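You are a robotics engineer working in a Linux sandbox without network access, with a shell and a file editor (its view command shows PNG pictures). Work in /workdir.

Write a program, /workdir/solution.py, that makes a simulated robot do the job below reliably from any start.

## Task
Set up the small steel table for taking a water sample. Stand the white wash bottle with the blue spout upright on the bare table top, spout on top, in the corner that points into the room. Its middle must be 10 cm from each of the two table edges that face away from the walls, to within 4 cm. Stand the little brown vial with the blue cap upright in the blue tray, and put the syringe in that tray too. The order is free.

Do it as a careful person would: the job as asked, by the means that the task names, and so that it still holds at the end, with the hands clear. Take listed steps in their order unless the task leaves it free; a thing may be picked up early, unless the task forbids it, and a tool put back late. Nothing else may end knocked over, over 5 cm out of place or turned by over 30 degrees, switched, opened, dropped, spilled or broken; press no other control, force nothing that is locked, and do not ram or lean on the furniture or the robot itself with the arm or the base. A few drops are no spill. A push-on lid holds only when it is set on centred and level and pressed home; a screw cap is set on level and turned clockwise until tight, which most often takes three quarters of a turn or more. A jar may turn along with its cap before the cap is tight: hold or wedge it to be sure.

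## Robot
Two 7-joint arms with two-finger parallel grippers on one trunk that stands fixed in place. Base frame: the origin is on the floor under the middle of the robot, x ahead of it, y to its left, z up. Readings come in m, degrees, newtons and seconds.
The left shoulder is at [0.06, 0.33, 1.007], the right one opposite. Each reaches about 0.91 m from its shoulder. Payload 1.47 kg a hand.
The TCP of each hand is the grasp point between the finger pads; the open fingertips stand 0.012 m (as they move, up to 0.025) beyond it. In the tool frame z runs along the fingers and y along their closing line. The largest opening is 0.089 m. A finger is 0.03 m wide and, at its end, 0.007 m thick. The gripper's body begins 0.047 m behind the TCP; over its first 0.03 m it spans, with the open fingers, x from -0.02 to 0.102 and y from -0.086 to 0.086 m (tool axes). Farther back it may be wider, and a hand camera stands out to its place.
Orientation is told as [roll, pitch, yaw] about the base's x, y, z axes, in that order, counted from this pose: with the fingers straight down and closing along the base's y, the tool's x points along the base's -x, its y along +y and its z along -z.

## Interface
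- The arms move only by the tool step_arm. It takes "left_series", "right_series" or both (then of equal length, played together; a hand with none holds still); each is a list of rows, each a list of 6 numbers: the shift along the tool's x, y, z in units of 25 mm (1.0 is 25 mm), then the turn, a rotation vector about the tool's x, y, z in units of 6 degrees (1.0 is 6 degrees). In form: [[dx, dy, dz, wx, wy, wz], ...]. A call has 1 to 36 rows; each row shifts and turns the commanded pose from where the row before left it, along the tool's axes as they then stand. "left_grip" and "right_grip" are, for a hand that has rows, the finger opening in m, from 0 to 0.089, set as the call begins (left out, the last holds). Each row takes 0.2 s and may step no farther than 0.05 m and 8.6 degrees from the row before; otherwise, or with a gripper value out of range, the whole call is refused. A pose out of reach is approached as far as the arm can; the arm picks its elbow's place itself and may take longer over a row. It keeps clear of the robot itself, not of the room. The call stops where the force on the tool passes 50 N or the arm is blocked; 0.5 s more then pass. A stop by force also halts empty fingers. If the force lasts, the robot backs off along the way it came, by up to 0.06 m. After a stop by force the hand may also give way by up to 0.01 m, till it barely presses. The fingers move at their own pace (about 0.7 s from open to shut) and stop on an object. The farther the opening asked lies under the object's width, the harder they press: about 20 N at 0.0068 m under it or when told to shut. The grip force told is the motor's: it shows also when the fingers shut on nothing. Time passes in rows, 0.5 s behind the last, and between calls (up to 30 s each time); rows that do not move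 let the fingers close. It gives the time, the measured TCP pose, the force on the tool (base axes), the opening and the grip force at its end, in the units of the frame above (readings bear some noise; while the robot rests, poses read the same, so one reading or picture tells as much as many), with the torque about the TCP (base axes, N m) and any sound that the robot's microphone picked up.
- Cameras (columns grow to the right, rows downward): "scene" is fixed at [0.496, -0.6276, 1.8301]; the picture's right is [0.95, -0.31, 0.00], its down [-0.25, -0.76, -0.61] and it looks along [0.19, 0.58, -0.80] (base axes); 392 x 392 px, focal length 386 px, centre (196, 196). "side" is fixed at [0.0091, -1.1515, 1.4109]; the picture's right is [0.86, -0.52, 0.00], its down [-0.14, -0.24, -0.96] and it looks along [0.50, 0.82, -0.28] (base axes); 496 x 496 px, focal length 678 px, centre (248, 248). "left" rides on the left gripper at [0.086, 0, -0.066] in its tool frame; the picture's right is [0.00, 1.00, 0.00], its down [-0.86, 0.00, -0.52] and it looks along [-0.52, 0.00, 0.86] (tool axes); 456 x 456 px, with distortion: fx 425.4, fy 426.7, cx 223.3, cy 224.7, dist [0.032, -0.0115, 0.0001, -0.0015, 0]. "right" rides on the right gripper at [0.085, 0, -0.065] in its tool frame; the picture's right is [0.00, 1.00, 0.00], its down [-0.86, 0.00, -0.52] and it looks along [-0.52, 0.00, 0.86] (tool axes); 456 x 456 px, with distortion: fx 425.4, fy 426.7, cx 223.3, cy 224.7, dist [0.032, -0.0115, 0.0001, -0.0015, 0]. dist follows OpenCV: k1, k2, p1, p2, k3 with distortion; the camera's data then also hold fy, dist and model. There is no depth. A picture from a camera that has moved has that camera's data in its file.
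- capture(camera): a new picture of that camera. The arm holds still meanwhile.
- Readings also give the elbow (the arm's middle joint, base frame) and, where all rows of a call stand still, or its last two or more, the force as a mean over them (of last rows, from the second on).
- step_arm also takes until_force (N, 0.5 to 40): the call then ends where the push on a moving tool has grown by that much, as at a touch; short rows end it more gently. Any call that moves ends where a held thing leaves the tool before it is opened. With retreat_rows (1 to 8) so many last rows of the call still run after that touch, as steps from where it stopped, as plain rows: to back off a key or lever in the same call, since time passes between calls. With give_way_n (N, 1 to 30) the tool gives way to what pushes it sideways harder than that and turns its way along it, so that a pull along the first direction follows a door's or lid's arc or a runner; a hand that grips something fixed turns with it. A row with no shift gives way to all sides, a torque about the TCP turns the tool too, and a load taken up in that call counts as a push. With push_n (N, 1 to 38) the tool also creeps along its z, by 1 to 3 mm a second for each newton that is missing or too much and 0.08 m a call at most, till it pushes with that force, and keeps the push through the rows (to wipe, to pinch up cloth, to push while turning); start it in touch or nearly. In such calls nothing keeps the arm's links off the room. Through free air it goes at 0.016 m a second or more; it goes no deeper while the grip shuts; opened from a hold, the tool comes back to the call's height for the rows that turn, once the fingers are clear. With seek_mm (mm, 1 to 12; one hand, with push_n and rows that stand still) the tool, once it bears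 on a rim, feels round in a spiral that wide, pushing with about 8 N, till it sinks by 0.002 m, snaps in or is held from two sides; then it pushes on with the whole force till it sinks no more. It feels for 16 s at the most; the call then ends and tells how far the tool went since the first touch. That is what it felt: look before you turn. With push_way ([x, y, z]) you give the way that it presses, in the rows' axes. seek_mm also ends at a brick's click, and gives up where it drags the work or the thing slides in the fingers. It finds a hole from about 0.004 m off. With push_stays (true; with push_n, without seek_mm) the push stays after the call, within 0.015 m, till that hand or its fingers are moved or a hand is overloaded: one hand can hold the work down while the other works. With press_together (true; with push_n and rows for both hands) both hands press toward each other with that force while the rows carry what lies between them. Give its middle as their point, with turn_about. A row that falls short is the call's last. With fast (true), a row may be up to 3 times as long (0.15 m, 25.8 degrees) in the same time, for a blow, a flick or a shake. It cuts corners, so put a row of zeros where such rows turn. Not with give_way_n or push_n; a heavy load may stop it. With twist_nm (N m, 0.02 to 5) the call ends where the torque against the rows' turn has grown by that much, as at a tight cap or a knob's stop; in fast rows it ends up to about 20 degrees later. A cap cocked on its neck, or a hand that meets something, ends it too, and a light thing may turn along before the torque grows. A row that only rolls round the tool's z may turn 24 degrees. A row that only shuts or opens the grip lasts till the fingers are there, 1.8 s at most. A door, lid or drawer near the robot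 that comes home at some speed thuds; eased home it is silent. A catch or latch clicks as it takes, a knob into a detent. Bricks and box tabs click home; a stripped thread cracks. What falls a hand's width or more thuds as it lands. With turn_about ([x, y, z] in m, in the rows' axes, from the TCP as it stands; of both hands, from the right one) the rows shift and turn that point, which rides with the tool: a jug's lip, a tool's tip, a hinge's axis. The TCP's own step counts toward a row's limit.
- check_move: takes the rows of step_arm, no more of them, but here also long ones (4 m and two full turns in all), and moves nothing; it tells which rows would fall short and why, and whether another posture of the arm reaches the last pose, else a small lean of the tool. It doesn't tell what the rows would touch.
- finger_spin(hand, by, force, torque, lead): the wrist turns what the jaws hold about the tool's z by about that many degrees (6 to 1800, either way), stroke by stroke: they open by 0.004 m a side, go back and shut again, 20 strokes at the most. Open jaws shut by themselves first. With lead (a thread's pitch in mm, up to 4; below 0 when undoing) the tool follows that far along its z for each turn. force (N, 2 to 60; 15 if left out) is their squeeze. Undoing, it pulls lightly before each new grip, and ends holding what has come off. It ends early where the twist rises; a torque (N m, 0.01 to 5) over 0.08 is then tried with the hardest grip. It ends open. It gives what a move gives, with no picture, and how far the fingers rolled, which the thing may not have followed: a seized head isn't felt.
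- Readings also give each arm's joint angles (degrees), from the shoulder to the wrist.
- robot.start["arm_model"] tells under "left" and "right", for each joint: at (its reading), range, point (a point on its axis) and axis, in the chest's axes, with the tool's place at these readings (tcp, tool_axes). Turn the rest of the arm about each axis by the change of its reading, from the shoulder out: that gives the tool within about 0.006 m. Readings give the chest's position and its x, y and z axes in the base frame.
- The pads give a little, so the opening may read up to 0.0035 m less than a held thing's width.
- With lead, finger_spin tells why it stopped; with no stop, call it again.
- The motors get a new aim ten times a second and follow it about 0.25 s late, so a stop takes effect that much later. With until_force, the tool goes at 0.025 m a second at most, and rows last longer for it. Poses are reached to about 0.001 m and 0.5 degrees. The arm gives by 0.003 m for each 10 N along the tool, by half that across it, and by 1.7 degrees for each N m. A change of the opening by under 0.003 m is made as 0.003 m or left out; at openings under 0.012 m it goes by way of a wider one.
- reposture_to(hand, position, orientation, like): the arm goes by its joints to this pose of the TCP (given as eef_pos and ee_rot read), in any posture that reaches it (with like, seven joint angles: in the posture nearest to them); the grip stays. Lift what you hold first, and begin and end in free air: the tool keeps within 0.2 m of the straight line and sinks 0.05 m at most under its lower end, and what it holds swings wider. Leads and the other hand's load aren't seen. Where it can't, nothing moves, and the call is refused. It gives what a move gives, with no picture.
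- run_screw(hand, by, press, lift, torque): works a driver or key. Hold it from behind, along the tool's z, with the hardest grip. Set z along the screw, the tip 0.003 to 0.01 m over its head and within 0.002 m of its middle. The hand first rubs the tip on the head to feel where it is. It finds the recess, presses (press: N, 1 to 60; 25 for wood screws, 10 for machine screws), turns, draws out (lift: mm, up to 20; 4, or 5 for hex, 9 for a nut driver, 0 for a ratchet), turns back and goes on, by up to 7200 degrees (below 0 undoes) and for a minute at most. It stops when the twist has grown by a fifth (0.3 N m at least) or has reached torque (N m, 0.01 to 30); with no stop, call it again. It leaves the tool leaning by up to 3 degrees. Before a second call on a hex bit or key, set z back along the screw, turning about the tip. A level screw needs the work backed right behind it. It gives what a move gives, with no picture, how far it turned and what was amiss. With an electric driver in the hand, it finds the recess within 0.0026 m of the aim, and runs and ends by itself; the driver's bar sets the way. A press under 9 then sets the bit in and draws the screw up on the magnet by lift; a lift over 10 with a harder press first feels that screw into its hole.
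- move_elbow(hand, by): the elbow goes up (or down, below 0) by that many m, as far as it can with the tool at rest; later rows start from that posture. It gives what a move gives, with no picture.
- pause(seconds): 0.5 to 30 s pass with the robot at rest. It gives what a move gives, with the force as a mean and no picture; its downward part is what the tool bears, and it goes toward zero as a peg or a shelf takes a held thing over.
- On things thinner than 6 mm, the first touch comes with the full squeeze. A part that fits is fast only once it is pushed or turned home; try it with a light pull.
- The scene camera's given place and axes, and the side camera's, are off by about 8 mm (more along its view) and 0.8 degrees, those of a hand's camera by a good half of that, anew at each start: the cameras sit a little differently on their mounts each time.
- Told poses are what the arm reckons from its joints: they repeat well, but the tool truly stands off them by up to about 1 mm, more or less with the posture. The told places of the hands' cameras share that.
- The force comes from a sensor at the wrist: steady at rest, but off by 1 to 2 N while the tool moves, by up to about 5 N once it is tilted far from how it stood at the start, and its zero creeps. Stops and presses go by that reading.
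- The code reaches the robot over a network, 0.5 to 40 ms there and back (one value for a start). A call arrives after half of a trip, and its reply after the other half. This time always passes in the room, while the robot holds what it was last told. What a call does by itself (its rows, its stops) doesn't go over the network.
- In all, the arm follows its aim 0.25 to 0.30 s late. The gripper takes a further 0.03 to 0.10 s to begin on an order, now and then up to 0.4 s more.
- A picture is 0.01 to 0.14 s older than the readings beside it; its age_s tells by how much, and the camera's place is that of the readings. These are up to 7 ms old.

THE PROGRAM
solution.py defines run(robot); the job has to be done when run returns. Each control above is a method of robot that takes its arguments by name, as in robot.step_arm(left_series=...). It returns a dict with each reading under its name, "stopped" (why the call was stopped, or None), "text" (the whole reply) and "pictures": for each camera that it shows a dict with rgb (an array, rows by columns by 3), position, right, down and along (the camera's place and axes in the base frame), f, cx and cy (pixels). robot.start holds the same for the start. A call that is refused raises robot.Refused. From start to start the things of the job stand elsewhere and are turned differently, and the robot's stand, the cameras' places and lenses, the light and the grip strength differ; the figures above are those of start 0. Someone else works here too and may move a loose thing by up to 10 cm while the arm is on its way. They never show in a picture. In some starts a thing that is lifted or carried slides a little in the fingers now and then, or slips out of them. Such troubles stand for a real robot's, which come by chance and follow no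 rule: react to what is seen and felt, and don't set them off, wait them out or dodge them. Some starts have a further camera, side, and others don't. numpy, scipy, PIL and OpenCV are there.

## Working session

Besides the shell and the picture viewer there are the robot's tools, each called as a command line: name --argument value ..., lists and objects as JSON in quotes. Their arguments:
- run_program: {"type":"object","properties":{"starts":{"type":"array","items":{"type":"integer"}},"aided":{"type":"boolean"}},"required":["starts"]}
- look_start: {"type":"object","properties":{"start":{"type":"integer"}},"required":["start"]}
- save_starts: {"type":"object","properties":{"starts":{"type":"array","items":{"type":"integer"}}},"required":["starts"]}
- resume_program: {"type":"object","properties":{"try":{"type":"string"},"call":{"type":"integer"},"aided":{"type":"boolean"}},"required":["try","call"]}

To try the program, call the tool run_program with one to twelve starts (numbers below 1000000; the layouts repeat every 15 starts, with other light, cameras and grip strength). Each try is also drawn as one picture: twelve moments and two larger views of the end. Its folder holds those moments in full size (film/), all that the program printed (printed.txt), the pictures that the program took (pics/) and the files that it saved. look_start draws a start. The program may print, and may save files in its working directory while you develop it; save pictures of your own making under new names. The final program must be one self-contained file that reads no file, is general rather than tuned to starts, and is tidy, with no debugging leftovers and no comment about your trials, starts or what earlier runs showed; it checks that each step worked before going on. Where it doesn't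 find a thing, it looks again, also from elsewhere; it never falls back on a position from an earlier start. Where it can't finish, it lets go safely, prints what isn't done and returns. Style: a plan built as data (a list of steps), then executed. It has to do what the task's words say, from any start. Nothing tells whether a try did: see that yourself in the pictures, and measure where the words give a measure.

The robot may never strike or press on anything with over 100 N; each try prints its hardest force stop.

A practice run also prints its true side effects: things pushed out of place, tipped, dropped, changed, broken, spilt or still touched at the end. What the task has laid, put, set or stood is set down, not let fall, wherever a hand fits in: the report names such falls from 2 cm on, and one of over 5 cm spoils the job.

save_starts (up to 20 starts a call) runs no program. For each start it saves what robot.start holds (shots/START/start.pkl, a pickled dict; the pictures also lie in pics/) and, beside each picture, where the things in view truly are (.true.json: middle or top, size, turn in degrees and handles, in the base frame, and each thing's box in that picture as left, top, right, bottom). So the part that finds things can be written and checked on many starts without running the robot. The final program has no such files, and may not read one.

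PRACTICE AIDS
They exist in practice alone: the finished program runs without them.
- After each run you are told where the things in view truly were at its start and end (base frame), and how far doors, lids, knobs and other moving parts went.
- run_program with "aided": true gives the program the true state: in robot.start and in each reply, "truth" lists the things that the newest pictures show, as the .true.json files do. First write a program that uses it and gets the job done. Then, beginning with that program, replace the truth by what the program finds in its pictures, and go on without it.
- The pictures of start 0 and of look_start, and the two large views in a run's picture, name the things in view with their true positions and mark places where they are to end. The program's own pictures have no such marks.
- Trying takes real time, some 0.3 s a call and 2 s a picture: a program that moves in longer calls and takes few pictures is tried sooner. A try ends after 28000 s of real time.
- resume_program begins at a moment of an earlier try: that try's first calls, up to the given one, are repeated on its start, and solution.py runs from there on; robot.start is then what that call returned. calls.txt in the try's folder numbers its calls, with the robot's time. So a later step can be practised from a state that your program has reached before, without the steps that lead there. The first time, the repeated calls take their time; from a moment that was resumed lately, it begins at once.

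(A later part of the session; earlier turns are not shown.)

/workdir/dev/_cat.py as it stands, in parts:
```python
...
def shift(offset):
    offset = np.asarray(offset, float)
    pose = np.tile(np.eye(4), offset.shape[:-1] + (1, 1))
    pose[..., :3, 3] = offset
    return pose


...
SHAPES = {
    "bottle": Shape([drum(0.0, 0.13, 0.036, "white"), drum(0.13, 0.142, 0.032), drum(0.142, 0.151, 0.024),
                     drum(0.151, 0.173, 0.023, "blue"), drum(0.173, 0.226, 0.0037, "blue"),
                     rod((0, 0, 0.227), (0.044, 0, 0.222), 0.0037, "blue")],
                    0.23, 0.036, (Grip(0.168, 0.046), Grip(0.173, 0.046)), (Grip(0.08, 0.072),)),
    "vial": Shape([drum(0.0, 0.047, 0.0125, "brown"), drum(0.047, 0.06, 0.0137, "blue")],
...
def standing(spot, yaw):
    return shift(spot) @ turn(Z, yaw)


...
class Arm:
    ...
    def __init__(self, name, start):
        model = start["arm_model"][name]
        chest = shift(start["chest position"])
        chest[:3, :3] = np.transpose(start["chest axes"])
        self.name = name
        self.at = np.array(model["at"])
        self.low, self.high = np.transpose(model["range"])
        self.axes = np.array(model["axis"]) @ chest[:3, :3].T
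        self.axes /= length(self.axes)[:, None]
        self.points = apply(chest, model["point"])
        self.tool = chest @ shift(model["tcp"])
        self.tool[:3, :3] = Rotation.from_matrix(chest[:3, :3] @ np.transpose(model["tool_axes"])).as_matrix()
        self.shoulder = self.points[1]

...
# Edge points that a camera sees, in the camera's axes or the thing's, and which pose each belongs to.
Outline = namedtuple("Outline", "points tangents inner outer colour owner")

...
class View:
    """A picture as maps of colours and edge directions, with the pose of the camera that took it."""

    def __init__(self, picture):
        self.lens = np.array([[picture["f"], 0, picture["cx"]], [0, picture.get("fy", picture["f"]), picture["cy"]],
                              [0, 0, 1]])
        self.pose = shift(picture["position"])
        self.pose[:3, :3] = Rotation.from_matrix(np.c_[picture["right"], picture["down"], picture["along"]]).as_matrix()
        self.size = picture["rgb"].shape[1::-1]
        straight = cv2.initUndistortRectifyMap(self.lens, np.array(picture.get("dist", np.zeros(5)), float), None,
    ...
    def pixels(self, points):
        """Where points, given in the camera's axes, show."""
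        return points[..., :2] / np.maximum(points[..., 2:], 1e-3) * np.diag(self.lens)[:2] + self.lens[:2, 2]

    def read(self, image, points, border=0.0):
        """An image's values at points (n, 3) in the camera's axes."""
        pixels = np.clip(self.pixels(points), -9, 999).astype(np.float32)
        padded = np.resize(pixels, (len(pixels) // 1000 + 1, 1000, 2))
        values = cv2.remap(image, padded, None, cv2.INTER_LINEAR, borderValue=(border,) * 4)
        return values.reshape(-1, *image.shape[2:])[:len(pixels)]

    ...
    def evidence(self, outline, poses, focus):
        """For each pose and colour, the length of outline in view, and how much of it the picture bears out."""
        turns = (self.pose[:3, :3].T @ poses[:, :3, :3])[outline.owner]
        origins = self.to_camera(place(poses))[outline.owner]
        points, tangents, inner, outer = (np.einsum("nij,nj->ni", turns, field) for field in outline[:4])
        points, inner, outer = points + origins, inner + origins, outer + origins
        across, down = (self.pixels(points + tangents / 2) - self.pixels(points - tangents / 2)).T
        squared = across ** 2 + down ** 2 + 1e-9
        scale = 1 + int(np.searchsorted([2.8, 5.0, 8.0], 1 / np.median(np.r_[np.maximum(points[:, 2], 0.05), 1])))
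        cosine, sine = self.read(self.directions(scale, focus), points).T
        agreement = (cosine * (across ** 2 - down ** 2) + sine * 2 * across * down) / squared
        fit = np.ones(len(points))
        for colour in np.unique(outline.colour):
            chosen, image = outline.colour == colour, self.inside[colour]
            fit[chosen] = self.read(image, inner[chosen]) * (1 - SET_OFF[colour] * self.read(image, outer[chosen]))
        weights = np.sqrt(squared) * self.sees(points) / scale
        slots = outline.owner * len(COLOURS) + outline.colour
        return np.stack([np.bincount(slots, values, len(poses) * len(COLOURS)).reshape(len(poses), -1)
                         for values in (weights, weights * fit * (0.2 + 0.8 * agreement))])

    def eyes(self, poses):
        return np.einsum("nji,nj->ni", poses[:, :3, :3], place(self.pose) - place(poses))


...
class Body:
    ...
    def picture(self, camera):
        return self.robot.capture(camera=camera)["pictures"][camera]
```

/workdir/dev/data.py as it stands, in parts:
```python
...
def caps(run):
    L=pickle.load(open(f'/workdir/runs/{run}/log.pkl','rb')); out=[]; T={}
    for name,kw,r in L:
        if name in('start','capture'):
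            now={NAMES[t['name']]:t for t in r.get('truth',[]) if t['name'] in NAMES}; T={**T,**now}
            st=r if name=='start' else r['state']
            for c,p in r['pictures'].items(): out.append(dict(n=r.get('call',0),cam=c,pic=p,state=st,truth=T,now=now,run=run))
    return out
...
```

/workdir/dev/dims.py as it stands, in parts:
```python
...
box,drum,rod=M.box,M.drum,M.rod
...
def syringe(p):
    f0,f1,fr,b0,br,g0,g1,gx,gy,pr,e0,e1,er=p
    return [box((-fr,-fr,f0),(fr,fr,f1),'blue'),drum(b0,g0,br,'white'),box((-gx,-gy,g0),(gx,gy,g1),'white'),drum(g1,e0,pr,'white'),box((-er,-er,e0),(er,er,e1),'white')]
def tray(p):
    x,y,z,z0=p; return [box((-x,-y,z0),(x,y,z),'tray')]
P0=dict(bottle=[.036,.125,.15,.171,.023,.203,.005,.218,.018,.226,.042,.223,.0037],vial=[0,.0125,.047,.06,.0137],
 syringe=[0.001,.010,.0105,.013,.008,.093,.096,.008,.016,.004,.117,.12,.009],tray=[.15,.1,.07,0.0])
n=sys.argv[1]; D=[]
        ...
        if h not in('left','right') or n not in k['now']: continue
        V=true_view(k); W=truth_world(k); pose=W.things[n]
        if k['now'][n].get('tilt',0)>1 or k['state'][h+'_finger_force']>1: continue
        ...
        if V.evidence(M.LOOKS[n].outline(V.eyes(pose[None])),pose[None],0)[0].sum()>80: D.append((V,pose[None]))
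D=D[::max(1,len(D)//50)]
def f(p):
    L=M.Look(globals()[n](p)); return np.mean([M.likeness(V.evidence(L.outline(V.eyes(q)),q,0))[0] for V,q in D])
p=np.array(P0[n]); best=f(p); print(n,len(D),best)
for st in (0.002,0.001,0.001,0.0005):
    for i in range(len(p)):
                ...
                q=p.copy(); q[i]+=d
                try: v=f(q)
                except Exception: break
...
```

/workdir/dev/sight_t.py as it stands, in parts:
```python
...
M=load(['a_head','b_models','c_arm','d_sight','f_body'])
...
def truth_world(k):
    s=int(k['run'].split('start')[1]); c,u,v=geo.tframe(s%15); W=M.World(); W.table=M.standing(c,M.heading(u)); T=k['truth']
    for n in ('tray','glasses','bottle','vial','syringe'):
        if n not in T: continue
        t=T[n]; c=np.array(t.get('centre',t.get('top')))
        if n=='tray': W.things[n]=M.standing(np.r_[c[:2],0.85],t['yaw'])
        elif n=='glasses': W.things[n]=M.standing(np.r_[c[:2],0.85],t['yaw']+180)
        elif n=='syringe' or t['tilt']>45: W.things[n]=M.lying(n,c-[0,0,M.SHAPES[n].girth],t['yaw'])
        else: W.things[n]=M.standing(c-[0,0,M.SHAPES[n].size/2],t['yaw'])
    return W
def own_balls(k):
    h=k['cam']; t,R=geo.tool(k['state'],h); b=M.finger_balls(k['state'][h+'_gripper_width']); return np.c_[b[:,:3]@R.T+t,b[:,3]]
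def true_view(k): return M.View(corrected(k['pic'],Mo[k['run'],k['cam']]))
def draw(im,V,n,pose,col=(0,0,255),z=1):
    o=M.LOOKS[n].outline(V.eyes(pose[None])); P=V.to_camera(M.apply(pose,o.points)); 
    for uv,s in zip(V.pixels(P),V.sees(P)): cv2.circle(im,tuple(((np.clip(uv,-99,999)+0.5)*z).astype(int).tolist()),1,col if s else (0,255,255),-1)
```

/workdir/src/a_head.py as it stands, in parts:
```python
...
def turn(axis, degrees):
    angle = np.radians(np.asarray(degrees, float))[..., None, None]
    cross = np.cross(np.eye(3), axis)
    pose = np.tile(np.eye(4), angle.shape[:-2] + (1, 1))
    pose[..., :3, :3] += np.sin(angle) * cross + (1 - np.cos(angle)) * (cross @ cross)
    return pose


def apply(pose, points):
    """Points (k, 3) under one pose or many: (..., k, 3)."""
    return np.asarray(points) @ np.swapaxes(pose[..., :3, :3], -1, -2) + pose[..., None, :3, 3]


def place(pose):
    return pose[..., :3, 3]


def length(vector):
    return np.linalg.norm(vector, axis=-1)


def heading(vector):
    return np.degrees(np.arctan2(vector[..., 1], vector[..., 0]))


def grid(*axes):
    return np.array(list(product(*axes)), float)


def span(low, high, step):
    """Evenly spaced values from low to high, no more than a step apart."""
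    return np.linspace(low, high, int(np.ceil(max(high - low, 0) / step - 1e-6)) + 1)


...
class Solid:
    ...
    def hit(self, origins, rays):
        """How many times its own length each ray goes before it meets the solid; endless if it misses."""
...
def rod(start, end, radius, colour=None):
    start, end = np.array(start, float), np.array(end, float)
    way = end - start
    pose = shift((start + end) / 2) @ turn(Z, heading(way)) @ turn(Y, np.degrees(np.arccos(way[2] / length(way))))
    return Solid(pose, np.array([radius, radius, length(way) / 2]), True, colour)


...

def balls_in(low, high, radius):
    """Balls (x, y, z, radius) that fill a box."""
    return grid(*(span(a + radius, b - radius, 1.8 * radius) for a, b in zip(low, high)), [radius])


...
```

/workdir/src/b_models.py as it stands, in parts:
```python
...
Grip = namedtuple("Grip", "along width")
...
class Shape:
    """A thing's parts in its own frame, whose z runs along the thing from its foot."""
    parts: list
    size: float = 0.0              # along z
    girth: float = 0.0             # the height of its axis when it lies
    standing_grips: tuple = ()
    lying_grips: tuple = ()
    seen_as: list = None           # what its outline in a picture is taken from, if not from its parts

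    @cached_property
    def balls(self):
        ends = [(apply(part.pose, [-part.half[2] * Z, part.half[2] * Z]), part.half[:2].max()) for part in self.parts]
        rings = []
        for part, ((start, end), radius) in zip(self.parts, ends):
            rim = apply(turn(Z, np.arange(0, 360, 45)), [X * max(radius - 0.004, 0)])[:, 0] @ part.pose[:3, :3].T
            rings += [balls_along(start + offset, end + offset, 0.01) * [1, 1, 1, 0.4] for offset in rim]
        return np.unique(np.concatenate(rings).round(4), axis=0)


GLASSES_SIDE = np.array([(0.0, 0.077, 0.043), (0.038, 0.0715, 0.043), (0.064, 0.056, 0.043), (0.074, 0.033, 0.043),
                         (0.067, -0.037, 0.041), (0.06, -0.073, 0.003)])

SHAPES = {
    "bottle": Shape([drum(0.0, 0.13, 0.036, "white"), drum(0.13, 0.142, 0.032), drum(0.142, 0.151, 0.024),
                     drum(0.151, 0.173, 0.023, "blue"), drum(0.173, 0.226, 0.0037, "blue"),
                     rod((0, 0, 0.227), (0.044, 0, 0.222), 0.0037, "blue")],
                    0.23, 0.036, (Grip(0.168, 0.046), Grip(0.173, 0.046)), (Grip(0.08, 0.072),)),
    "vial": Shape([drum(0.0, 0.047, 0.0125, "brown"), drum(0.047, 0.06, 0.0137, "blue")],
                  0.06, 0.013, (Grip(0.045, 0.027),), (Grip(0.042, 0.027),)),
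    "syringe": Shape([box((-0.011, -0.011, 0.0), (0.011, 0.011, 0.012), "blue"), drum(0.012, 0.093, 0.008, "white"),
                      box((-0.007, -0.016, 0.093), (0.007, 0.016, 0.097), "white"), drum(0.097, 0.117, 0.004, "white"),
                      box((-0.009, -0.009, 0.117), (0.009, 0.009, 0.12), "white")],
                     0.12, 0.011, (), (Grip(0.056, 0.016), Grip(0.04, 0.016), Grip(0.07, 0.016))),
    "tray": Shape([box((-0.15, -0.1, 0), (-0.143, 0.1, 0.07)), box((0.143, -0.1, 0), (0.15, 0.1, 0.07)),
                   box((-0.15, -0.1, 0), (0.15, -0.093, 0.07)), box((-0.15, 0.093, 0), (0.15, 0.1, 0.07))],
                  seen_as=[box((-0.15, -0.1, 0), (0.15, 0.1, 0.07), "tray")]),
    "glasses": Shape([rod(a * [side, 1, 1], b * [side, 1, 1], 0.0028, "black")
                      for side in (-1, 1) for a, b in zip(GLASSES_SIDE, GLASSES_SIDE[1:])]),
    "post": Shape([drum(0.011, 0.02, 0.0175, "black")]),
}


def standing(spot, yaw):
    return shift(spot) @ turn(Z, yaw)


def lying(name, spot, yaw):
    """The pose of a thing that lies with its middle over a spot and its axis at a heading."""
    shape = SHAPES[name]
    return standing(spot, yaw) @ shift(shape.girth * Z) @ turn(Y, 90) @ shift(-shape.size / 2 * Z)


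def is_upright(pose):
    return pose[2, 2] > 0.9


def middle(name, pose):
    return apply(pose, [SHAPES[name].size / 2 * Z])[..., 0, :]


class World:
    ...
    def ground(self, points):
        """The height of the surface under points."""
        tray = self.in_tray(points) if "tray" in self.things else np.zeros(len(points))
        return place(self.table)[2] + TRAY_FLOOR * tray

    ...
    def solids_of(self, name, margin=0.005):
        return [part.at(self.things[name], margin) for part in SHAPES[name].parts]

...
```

View /workdir/dev/v.png

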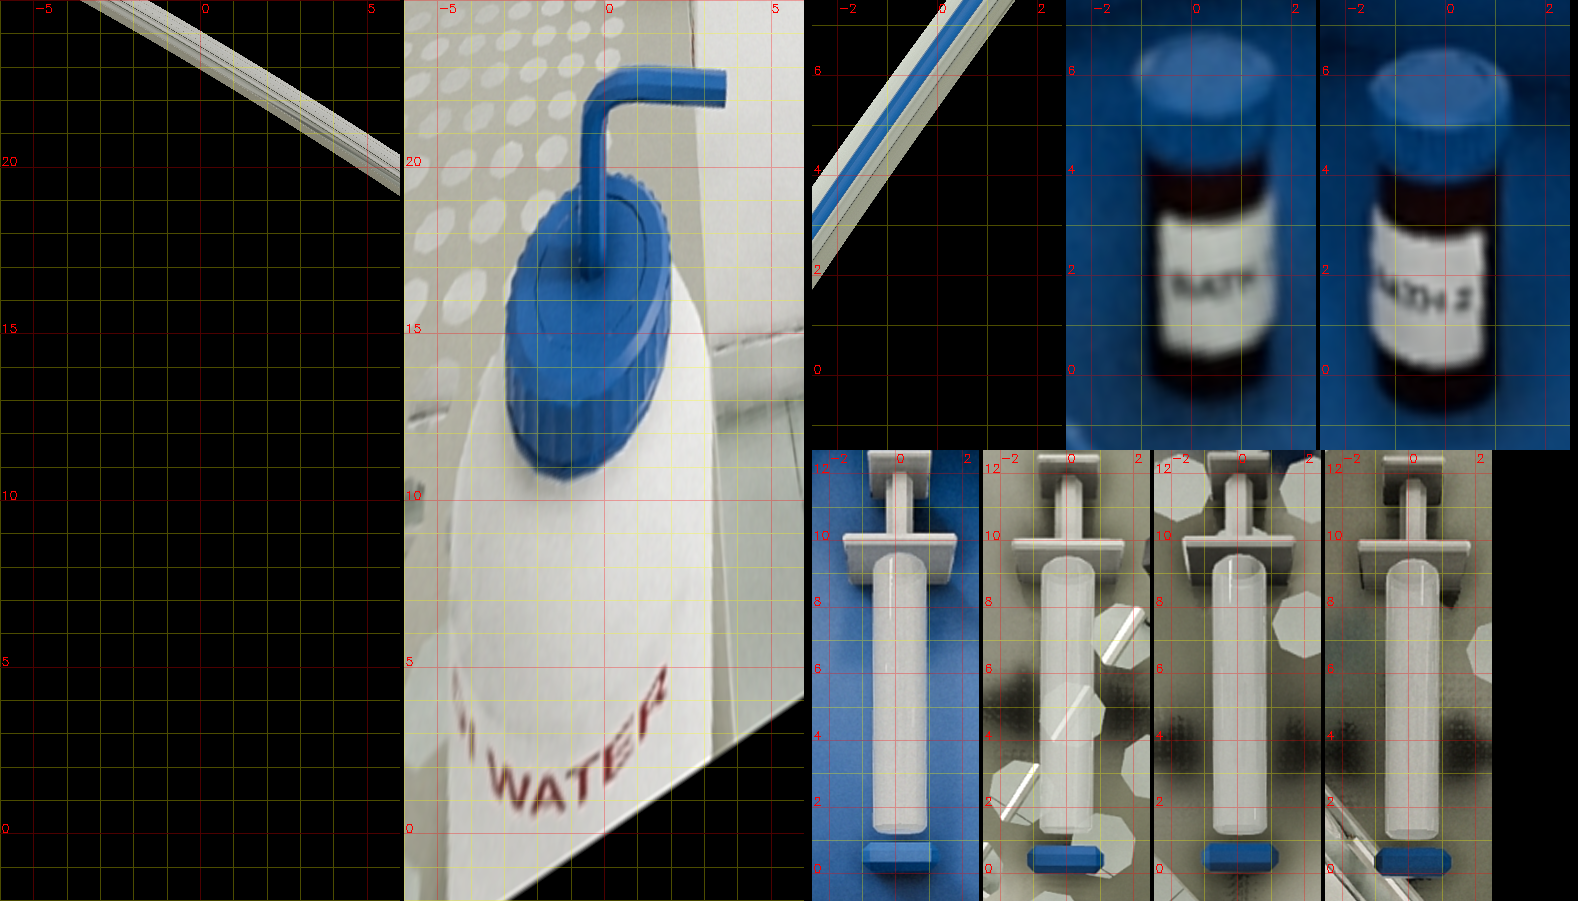

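```bash
cd /workdir/dev && python3 - <<'EOF'
s=open('sight_t.py').read()
s=s.replace("        else: W.things[n]=M.standing(c-[0,0,M.SHAPES[n].size/2],t['yaw'])","        else: W.things[n]=M.standing(c-[0,0,M.SHAPES[n].size/2],t['yaw'])@M.shift([-0.004*(n=='bottle'),0,0])")
open('sight_t.py','w').write(s)
s=open('dims.py').read()
s=s.replace("P0=dict(bottle=[.036,.125,.15,.171,.023,.203,.005,.218,.018,.226,.042,.223,.0037]","P0=dict(bottle=[.036,.125,.15,.171,.023,.214,.003,.222,.010,.225,.040,.223,.0037]")
s=s.replace("box((-fr,-fr,f0),(fr,fr,f1),'blue')","drum(f0,f1,fr,'blue')").replace("syringe=[0.001,.010,.0105,.013,.008,.093,.096,.008,","syringe=[0.0,.008,.011,.012,.008,.093,.096,.010,")
s=s.replace("        V=true_view(k); W=","        cnt+=1\n        if cnt%int(sys.argv[2]): continue\n        V=true_view(k); W=").replace("D=[]","D=[]; cnt=0").replace("D=D[::max(1,len(D)//50)]\n","")
s=s.replace("(0.002,0.001,0.001,0.0005)","(0.001,0.0005)").replace("                try: v=f(q)","                if min(a.half.min() for a in globals()[n](q))<0.0009: break\n                try: v=f(q)")
open('dims.py','w').write(s)
EOF
export OMP_NUM_THREADS=1; (timeout 250 python3 dims.py bottle 3; timeout 100 python3 dims.py vial 2) & (timeout 250 python3 dims.py syringe 3; timeout 100 python3 dims.py tray 4); wait
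```

```text
syringe 40 0.5976883500049295
syringe 0.635 [0.001, 0.007, 0.0115, 0.012, 0.007, 0.092, 0.095, 0.0105, 0.016, 0.0035, 0.118, 0.12, 0.0085]
bottle 35 0.6527542294540095
bottle 0.676 [0.0355, 0.1235, 0.148, 0.168, 0.023, 0.215, 0.0045, 0.222, 0.01, 0.223, 0.041, 0.2225, 0.0037]
tray 29 0.6395190407167447
tray 0.672 [0.1505, 0.099, 0.066, 0.002]
vial 39 0.4640183334712927
vial 0.491 [0.002, 0.0115, 0.046, 0.0555, 0.0147]
```

```bash
cd /workdir && python3 - <<'EOF'
p='/workdir/src/b_models.py'; s=open(p).read()
a=s.index('GLASSES_SIDE = '); b=s.index('def standing(')
s=s[:a]+'''GLASSES_SIDE = np.array([(0.0, 0.077, 0.043), (0.038, 0.0715, 0.043), (0.064, 0.056, 0.043), (0.074, 0.033, 0.043),
                         (0.067, -0.037, 0.041), (0.06, -0.073, 0.003)])
GLASSES_FRAME = np.r_[GLASSES_SIDE[:0:-1] * [-1, 1, 1], GLASSES_SIDE]
SPOUT = [(0, 0, 0.168), (0, 0, 0.215), (0.007, 0, 0.2235), (0.041, 0, 0.2225)]

SHAPES = {
    "tray": Shape([box((-0.15, -0.1, 0), (-0.143, 0.1, 0.07)), box((0.143, -0.1, 0), (0.15, 0.1, 0.07)),
                   box((-0.15, -0.1, 0), (0.15, -0.093, 0.07)), box((-0.15, 0.093, 0), (0.15, 0.1, 0.07))],
                  seen_as=[box((-0.15, -0.099, 0.002), (0.15, 0.099, 0.067), "tray")]),
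    "bottle": Shape([drum(0.148, 0.169, 0.023, "blue"), *tube(SPOUT, 0.0037, "blue"), drum(0.0, 0.124, 0.0357, "white"),
                     drum(0.124, 0.138, 0.032), drum(0.138, 0.148, 0.022)],
                    0.23, 0.036, (Grip(0.166, 0.046), Grip(0.171, 0.046)), (Grip(0.08, 0.072),)),
    "glasses": Shape([*tube(GLASSES_FRAME[5::-1], 0.0028, "black"), *tube(GLASSES_FRAME[5:], 0.0028, "black"),
                      *tube(GLASSES_FRAME[2:-2] * [1, 1, 0.5], 0.006)]),
    "syringe": Shape([drum(0.0005, 0.0075, 0.0113, "blue"), drum(0.012, 0.092, 0.0075, "white"),
                      box((-0.0105, -0.016, 0.092), (0.0105, 0.016, 0.095), "white"), drum(0.095, 0.118, 0.0037, "white"),
                      box((-0.0085, -0.0085, 0.118), (0.0085, 0.0085, 0.12), "white")],
                     0.12, 0.011, (), (Grip(0.056, 0.016), Grip(0.04, 0.016), Grip(0.07, 0.016))),
    "vial": Shape([drum(0.046, 0.058, 0.0139, "blue"), drum(0.001, 0.046, 0.0123, "brown")],
                  0.06, 0.013, (Grip(0.045, 0.027),), (Grip(0.042, 0.027),)),
}
POST_CAP = drum(0.011, 0.02, 0.0175, "black")


'''+s[b:]
open(p,'w').write(s)
p='/workdir/src/a_head.py'; s=open(p).read()
s=s.replace('''def balls_in(''','''def tube(corners, radius, colour=None):
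    return [rod(start, end, radius, colour) for start, end in zip(corners, corners[1:])]


def balls_in(''')
open(p,'w').write(s)
EOF
cat > src/d_sight.py <<'EOF'
# ------------------------------------------------------------------------------------------------
# Seeing
# ------------------------------------------------------------------------------------------------

COLOURS = ("blue", "white", "brown", "black", "tray")
SET_OFF = np.array([0.3, 0.0, 0.0, 0.7, 0.8])       # how much it tells against an edge if the colour goes on beyond it
SHARP, SOFT = 0, 1

# Points on edges, each with its piece of the edge as a vector, a point just inside and one just outside the shape,
# its colour, and the pose that it belongs to.
Outline = namedtuple("Outline", "points tangents inner outer colour owner")


def ramp(values, low, high):
    return np.clip((values - low) / (high - low), 0, 1)


def blur(image, width):
    return cv2.GaussianBlur(image, (0, 0), width)


def edges_of(part):
    """The edges of a box, or of a cylinder taken as a prism: the vectors of an outline and both faces' normals."""
    count = 4 if not part.cylinder else 16 if part.half[0] > 0.005 else 8
    normals = turn(Z, np.arange(count) * 360 / count)[:, :3, 0]
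    ring = turn(Z, (np.arange(count) + 0.5) * 360 / count)[:, :3, 0] * part.half * (1 if part.cylinder else 2 ** 0.5)
    up, step = part.half[2] * Z, max(part.half.max() / 8, 0.004)
    rows = []
    for i in range(count):
        for start, end, face in ((ring[i] - up, ring[i] + up, normals[(i + 1) % count]),
                                 (ring[i - 1] + up, ring[i] + up, Z), (ring[i - 1] - up, ring[i] - up, -Z)):
            pieces = int(np.ceil(length(end - start) / step))
            for point in start + (np.arange(pieces)[:, None] + 0.5) / pieces * (end - start):
                inward = point * np.minimum(0.45, 0.008 / part.half)
                rows.append((point, (end - start) / pieces, point - inward, point + 1.5 * inward, normals[i], face))
    return np.array(rows) @ part.pose[:3, :3].T + np.outer([1, 0, 1, 1, 0, 0], place(part.pose))


class Look:
    """How a shape shows in pictures. Its first part is the mark by which it is first looked for."""

    def __init__(self, parts, step, turns):
        self.parts, self.step, self.turns = parts, step, turns
        self.colours = np.array([COLOURS.index(part.colour) if part.colour else -1 for part in parts])
        edges = {i: edges_of(part) for i, part in enumerate(parts) if part.colour}
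        self.edges = np.concatenate(list(edges.values()))
        self.part = np.concatenate([np.full(len(rows), i) for i, rows in edges.items()])

    def outline(self, eyes):
        """The outlines as seen from eyes (n, 3) in the shape's frame, without what its own parts hide."""
        points, faces = self.edges[:, 0], self.edges[:, 4:]
        fronts = np.einsum("ni,kfi->nkf", eyes, faces) > (points[:, None] * faces).sum(-1)
        owner, index = np.nonzero(fronts[..., 0] != fronts[..., 1])
        for i, part in enumerate(self.parts):
            met = part.hit(eyes[owner], points[index] - eyes[owner])
            alike = self.colours[self.part[index]] == self.colours[i]
            shows = (self.part[index] == i) | (met > np.where(alike, 9, 0.999))
            owner, index = owner[shows], index[shows]
        return Outline(*np.swapaxes(self.edges[index, :4], 0, 1), self.colours[self.part[index]], owner)

    def probes(self):
        """A few points inside the coloured parts, and their colours."""
        chosen = np.linspace(0, len(self.edges) - 1, 16).astype(int)
        return self.edges[chosen, 2], self.colours[self.part[chosen]]


# With the steps in place and in turn by which each is searched for.
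LOOKS = {"tray": Look([box((-0.15, -0.099, 0.002), (0.15, 0.099, 0.067), "tray")], 0.008, np.arange(0, 180, 4)),
         "bottle": Look(SHAPES["bottle"].parts, 0.005, np.arange(0, 360, 4)),
         "glasses": Look(SHAPES["glasses"].parts[:10], 0.003, np.arange(0, 360, 3)),
         "syringe": Look(SHAPES["syringe"].parts, 0.004, np.arange(0, 360, 4)),
         "vial": Look(SHAPES["vial"].parts, 0.004, np.arange(0, 360, 8)),
         "post": Look([POST_CAP], 0.004, [0])}


class View:
    """A picture as maps of colours and edge directions, with the pose of the camera that took it."""

    def __init__(self, picture):
        self.focal = np.array([picture["f"], picture.get("fy", picture["f"])])
        self.centre = np.array([picture["cx"], picture["cy"]])
        self.size = picture["rgb"].shape[1::-1]
        self.pose = shift(picture["position"])
        self.pose[:3, :3] = Rotation.from_matrix(np.c_[picture["right"], picture["down"], picture["along"]]).as_matrix()
        lens = np.r_[np.c_[np.diag(self.focal), self.centre], [Z]]
        straight = cv2.initUndistortRectifyMap(lens, np.array(picture.get("dist", np.zeros(5)), float), None, lens,
                                               self.size, cv2.CV_32FC1)
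        rgb = cv2.remap(picture["rgb"].astype(np.float32), *straight, cv2.INTER_LINEAR, None, cv2.BORDER_REPLICATE)
        self.rgb = rgb = blur(rgb, 0.6) / rgb.max(-1).mean()
        level = rgb.max(-1)
        blue = ramp((rgb[..., 2] - rgb[..., 0]) / (rgb[..., 2] + rgb[..., 0] + 0.15), 0.12, 0.3)
        black = (1 - blue) * ramp(level, 0.8, 0.55)
        label = 0.7 * (1 - blue) * ramp(level, 0.5, 1.1)
        self.colours = np.stack([blue * ramp(level, 0.1, 0.7), (1 - blue) * ramp(level, 0.75, 1.15),
                                 np.maximum(black, label), black, blue])
        self.depth = np.full(level.shape, 9, np.float32)        # of whatever is known to stand in the way
        self.known_directions = {}

    def directions(self, scale):
        """Edge directions, sharp and soft, as cosine and sine of the doubled angle: so a jumble cancels out."""
        if scale not in self.known_directions:
            smooth = blur(self.rgb, 0.8 * scale)
            across, down = (cv2.Sobel(smooth, cv2.CV_32F, *way, scale=scale / 8) for way in ((1, 0), (0, 1)))
            xx, xy, yy = (across ** 2).sum(-1), (across * down).sum(-1), (down ** 2).sum(-1)
            sharp = np.dstack([yy - xx, -2 * xy]) / (xx + yy + 0.022 ** 2)[..., None]
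            self.known_directions[scale] = sharp, 1.4 * blur(sharp, 2.5 * scale)
        return self.known_directions[scale]

    def to_camera(self, points):
        return (points - place(self.pose)) @ self.pose[:3, :3]

    def pixels(self, points):
        """Where points, given in the camera's axes, show."""
        return points[..., :2] / np.maximum(points[..., 2:], 1e-3) * self.focal + self.centre

    def locate(self, points):
        """The rows and columns of points in the camera's axes, and whether they can be seen."""
        pixels = self.pixels(points) + 0.5
        column, row = (np.clip(pixels[..., i], 1, self.size[i] - 2).astype(int) for i in (0, 1))
        within = (np.abs(pixels[..., 0] - column) < 1) & (np.abs(pixels[..., 1] - row) < 1) & (points[..., 2] > 0.03)
        return row, column, within & (points[..., 2] < self.depth[row, column] + 0.004)

    def hide(self, balls, solids):
        """Notes what is hidden by balls of the robot and by solids."""
        pixels = np.dstack(np.meshgrid(*(np.arange(1.5, side, 4) for side in self.size)))
        rays = np.insert((pixels - self.centre) / self.focal, 2, 1, -1) @ self.pose[:3, :3].T
        depth = np.minimum.reduce([np.full(rays.shape[:2], 9.0)] + [s.hit(place(self.pose), rays) for s in solids])
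        self.depth = cv2.resize(depth.astype(np.float32), self.size, interpolation=cv2.INTER_NEAREST)
        for centre, radius in zip(self.to_camera(balls[:, :3]), balls[:, 3]):
            if centre[2] > max(1.5 * radius, length(centre[:2]) / 2):
                cv2.circle(self.depth, self.pixels(centre).round().astype(int).tolist(),
                           int(1.15 * self.focal[0] * radius / centre[2] + 3), 0.0, -1)

    def evidence(self, outline, poses, focus):
        """For each pose and colour, the length of outline in view, and how much of it the picture bears out."""
        poses = np.linalg.inv(self.pose) @ poses
        vectors = np.stack(outline[:4], 1) @ np.swapaxes(poses[outline.owner, :3, :3], 1, 2)
        points, inner, outer = (vectors[:, i] + place(poses)[outline.owner] for i in (0, 2, 3))
        across, down = (self.pixels(points + vectors[:, 1] / 2) - self.pixels(points - vectors[:, 1] / 2)).T
        squared = across ** 2 + down ** 2 + 1e-9
        row, column, seen = self.locate(points)
        scale = 4 - int(np.searchsorted([0.125, 0.2, 0.36], np.median(points[seen, 2]) if seen.any() else 1))
        cosine, sine = self.directions(scale)[focus][row, column].T
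        agreement = (cosine * (across ** 2 - down ** 2) + sine * 2 * across * down) / squared
        inside, outside = (self.colours[(outline.colour, *self.locate(where)[:2])] for where in (inner, outer))
        weights = np.sqrt(squared) * seen / scale
        borne = weights * inside * (1 - SET_OFF[outline.colour] * outside) * (0.2 + 0.8 * agreement)
        slots = outline.owner * len(COLOURS) + outline.colour
        return np.stack([np.bincount(slots, values, len(poses) * len(COLOURS)).reshape(len(poses), -1)
                         for values in (weights, borne)])


def likeness(evidence):
    """From 0 to 1, how well every colour of a shape is borne out; what is barely seen stays doubtful."""
    seen, borne = evidence
    shares = np.clip((borne + 0.2 * 15) / (seen + 15), 0.02, 2)
    weights = np.sqrt(seen) + 1e-6
    return np.exp((weights * np.log(shares)).sum(-1) / weights.sum(-1))


def evidence_for(name, poses, views, focus=SHARP):
    inverse = np.linalg.inv(poses)
    return sum((view.evidence(LOOKS[name].outline(apply(inverse, [place(view.pose)])[:, 0]), poses, focus)
                for view in views), np.zeros((2, len(poses), len(COLOURS))))


def glance(views, points, colours):
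    """How well points (..., 3) show the colours that they should have, in the views that see them."""
    total, count = 0.0, 0.01
    for view in views:
        row, column, seen = view.locate(view.to_camera(points))
        total, count = total + seen * view.colours[colours, row, column], count + seen
    return total / count


def showing(views, name, pose):
    """The views in which some of a thing at this pose can be seen."""
    return [view for view in views if view.locate(view.to_camera(apply(pose, LOOKS[name].edges[::3, 0])))[2].any()]


def refine(name, pose, views):
    """The best fit near a pose on level ground, and its likeness."""
    look, views = LOOKS[name], showing(views, name, pose)
    pivot, reach = look.edges[:, 0].mean(0), np.ptp(apply(pose, look.edges[:, 0])[:, :2], axis=0).max() / 2
    if name == "bottle":
        spun = pose @ turn(Z, np.arange(0, 360, 6))
        pose = spun[np.argmax(likeness(evidence_for(name, spun, views, SOFT)))]
    if is_upright(pose):
        pivot = 0 * Z
    moves = grid((0, -1, 1), (0, -1, 1), (0, -1, 1) if reach > 0.02 else [0])
    for size, focus in ((0.002, SOFT), (0.001, SHARP), (0.0005, SHARP)):
        for _ in range(8):
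            centre = apply(pose, [pivot])[0]
            poses = shift(centre + size * moves * [1, 1, 0]) @ turn(Z, np.degrees(size / reach) * moves[:, 2])
            poses = poses @ shift(-centre) @ pose
            fits = likeness(evidence_for(name, poses, views, focus))
            pose = poses[np.argmax(fits)]
            if np.argmax(fits) == 0:
                break
    return pose, fits.max()


def search(name, views, spots, fits_in=lambda pose: True):
    """The best fit of a thing, standing or lying, with its mark over one of the spots; and its likeness."""
    look, shape = LOOKS[name], SHAPES.get(name)
    stances = [(np.eye(4), [0] if shape and shape.standing_grips else look.turns)]
    if shape and shape.lying_grips:
        stances = stances[:bool(shape.standing_grips)] + [(lying(name, 0 * Z, 0), look.turns)]
    points, colours = look.probes()
    found = []
    for stance, turns in stances:
        mark = place(stance @ look.parts[0].pose)
        marked = spots[glance(views, spots + mark * Z, look.colours[0]) > 0.5]
        turned = turn(Z, turns) @ shift(-mark * [1, 1, 0]) @ stance
        if not len(marked):
            continue
        rough = np.array([glance(views, marked[:, None] + apply(pose, points), colours).mean(1) for pose in turned])
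        best = np.argsort(-rough, axis=None)[:2500 if len(turns) > 1 else None]
        poses = shift(marked[best % len(marked)]) @ turned[best // len(marked)]
        fits = np.concatenate([likeness(evidence_for(name, some, views, SOFT))
                               for some in np.array_split(poses, len(poses) // 500 + 1)])
        ends = apply(poses, points[[0, -1]])
        for _ in range(3):
            i = np.argmax(fits)
            if fits[i] > 0.25:
                found.append(refine(name, poses[i], views))
                fits[length(ends - ends[i]).max(1) < 0.015] = 0
    return max((fit for fit in found if fits_in(fit[0])), key=lambda fit: fit[1], default=(None, 0.0))
EOF
python3 - <<'EOF'
p='/workdir/src/b_models.py'; s=open(p).read()
s=s.replace('''    seen_as: list = None           # what its outline in a picture is taken from, if not from its parts
''','').replace('''],
                  seen_as=[box((-0.15, -0.099, 0.002), (0.15, 0.099, 0.067), "tray")]),''',']),')
open(p,'w').write(s)
p='/workdir/dev/sight_t.py'; s=open(p).read()
a=s.index('def draw')
s=s[:a]+'''def draw(im,V,n,pose,col=(0,0,255),z=1):
    o=M.LOOKS[n].outline(M.apply(np.linalg.inv(pose),[V.pose[:3,3]])); P=V.to_camera(M.apply(pose,o.points))
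    for uv,s in zip(V.pixels(P),V.locate(P)[2]): cv2.circle(im,tuple(((np.clip(uv,-99,999)+0.5)*z).astype(int).tolist()),1,col if s else (0,255,255),-1)
def shown(V,size=380): return cv2.resize(np.clip(V.rgb[:,:,::-1]*140,0,255).astype(np.uint8),(size,size))
def err(n,a,b):
    if a is None: return 9,999
    d=np.linalg.norm((M.middle(n,a)-M.middle(n,b))[:2]); ax=0 if M.is_upright(b) else 2
    y=0 if n=='vial' and M.is_upright(b) else abs((M.heading(a[:3,ax])-M.heading(b[:3,ax])+180)%360-180)
    if n=='tray': y=min(y,180-y)
    return d+(M.is_upright(a)!=M.is_upright(b)),y
def spots(W,n):
    st=M.LOOKS[n].step; S=M.apply(W.table,M.grid(M.span(-0.35,0.35,st),M.span(-0.28,0.28,st),[0]))
    if n!='tray': S[:,2]=W.ground(S)
    return S
'''
open(p,'w').write(s)
EOF
cat > dev/dbg.py <<'EOF'
from sight_t import *
for run in [AIDED[int(i)] for i in sys.argv[1:]]:
    C=[k for k in caps(run) if k['cam'] in('left','right')]; K=C[2:6]; Vs=[true_view(k) for k in K]; W=truth_world(K[-1]); line=run[4:]+' '
    for n in ('tray','bottle','glasses','syringe','vial'):
        for V,k in zip(Vs,K): V.hide(own_balls(k),[s for m in W.things if m!=n and m!='glasses' for s in W.solids_of(m,0)])
        t=time.time(); S=spots(W,n); pose,sc=M.search(n,Vs,S); t=time.time()-t; d,y=err(n,pose,W.things[n])
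        far=S[np.linalg.norm(S[:,:2]-M.place(W.things[n]@M.LOOKS[n].parts[0].pose)[:2],axis=1)>0.035]; fp=M.search(n,Vs,far,lambda p:err(n,p,W.things[n])[0]>0.015)[1]
        line+=f'| {n[:3]} {sc:.2f}/{fp:.2f} {d*1000:.1f}mm {y:.0f}d {t:.1f}s '
    print(line,flush=True)
EOF
cd dev; export OMP_NUM_THREADS=1; timeout 500 python3 dbg.py 0 1 2 3 4 5 6 > o1.txt 2>&1 & timeout 500 python3 dbg.py 7 8 9 10 11 12 >o2.txt 2>&1; wait; cat o1.txt o2.txt
```

```text
start0 | tra 0.84/0.50 4.8mm 0d 0.7s | bot 0.81/0.00 1.4mm 8d 4.5s | gla 0.83/0.00 0.3mm 0d 4.5s | syr 0.72/0.39 0.6mm 0d 2.3s | via 0.53/0.37 0.8mm 0d 2.3s 
start1 | tra 0.72/0.44 0.9mm 0d 0.8s | bot 0.80/0.36 1.0mm 7d 4.5s | gla 0.73/0.00 1.8mm 0d 4.7s | syr 0.72/0.35 0.4mm 0d 2.2s | via 0.51/0.29 2.5mm 0d 2.1s 
start2 | tra 0.80/0.39 2.8mm 0d 0.7s | bot 0.69/0.00 0.9mm 2d 4.6s | gla 0.70/0.00 1.3mm 0d 5.1s | syr 0.72/0.38 0.5mm 0d 2.4s | via 0.55/0.35 1.3mm 0d 2.2s 
start3 | tra 0.79/0.41 3.9mm 1d 0.7s | bot 0.77/0.00 2.1mm 7d 4.2s | gla 0.78/0.00 2.4mm 0d 5.4s | syr 0.70/0.38 0.6mm 0d 2.4s | via 0.51/0.00 1.2mm 0d 2.2s 
start4 | tra 0.88/0.51 1.7mm 0d 0.9s | bot 0.87/0.33 2.2mm 2d 5.1s | gla 0.77/0.00 1.1mm 1d 5.2s | syr 0.65/0.39 1.0mm 1d 2.3s | via 0.58/0.31 1.0mm 0d 2.1s 
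start5 | tra 0.80/0.50 1.5mm 0d 0.7s | bot 0.87/0.00 1.2mm 12d 4.1s | gla 0.79/0.00 0.4mm 1d 4.8s | syr 0.80/0.30 1.6mm 1d 2.1s | via 0.54/0.46 0.4mm 0d 2.0s 
start6 | tra 0.84/0.44 3.1mm 0d 0.7s | bot 0.86/0.00 0.9mm 2d 4.5s | gla 0.83/0.00 1.1mm 1d 4.4s | syr 0.72/0.32 0.3mm 0d 2.2s | via 0.57/0.00 0.5mm 0d 2.0s 
start7 | tra 0.80/0.50 2.5mm 1d 0.7s | bot 0.79/0.00 2.3mm 8d 4.2s | gla 0.77/0.00 0.9mm 0d 5.3s | syr 0.72/0.35 1.1mm 0d 2.5s | via 0.57/0.00 0.9mm 0d 2.3s 
start8 | tra 0.80/0.46 2.5mm 0d 0.8s | bot 0.80/0.00 1.5mm 5d 4.5s | gla 0.63/0.00 3.1mm 0d 5.7s | syr 0.71/0.37 1.9mm 0d 2.2s | via 0.50/0.00 1.7mm 0d 2.0s 
start9 | tra 0.82/0.40 2.7mm 0d 0.8s | bot 0.81/0.00 0.6mm 6d 4.9s | gla 0.67/0.00 0.8mm 1d 5.1s | syr 0.76/0.36 0.5mm 0d 2.4s | via 0.59/0.42 6.1mm 0d 2.4s 
start10 | tra 0.82/0.45 4.1mm 0d 0.8s | bot 0.87/0.00 0.8mm 115d 4.5s | gla 0.63/0.00 3.0mm 1d 5.0s | syr 0.73/0.32 0.4mm 0d 2.3s | via 0.62/0.27 0.8mm 0d 2.3s 
start11 | tra 0.82/0.55 2.7mm 0d 0.8s | bot 0.82/0.33 1.1mm 1d 4.9s | gla 0.80/0.00 0.3mm 0d 5.2s | syr 0.73/0.43 0.3mm 1d 2.3s | via 0.55/0.37 1.7mm 0d 2.3s 
start12 | tra 0.82/0.47 0.8mm 0d 0.7s | bot 0.79/0.00 0.7mm 5d 4.1s | gla 0.73/0.00 0.4mm 1d 5.0s | syr 0.76/0.38 0.6mm 1d 2.3s | via 0.55/0.41 0.6mm 0d 2.3s 
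```

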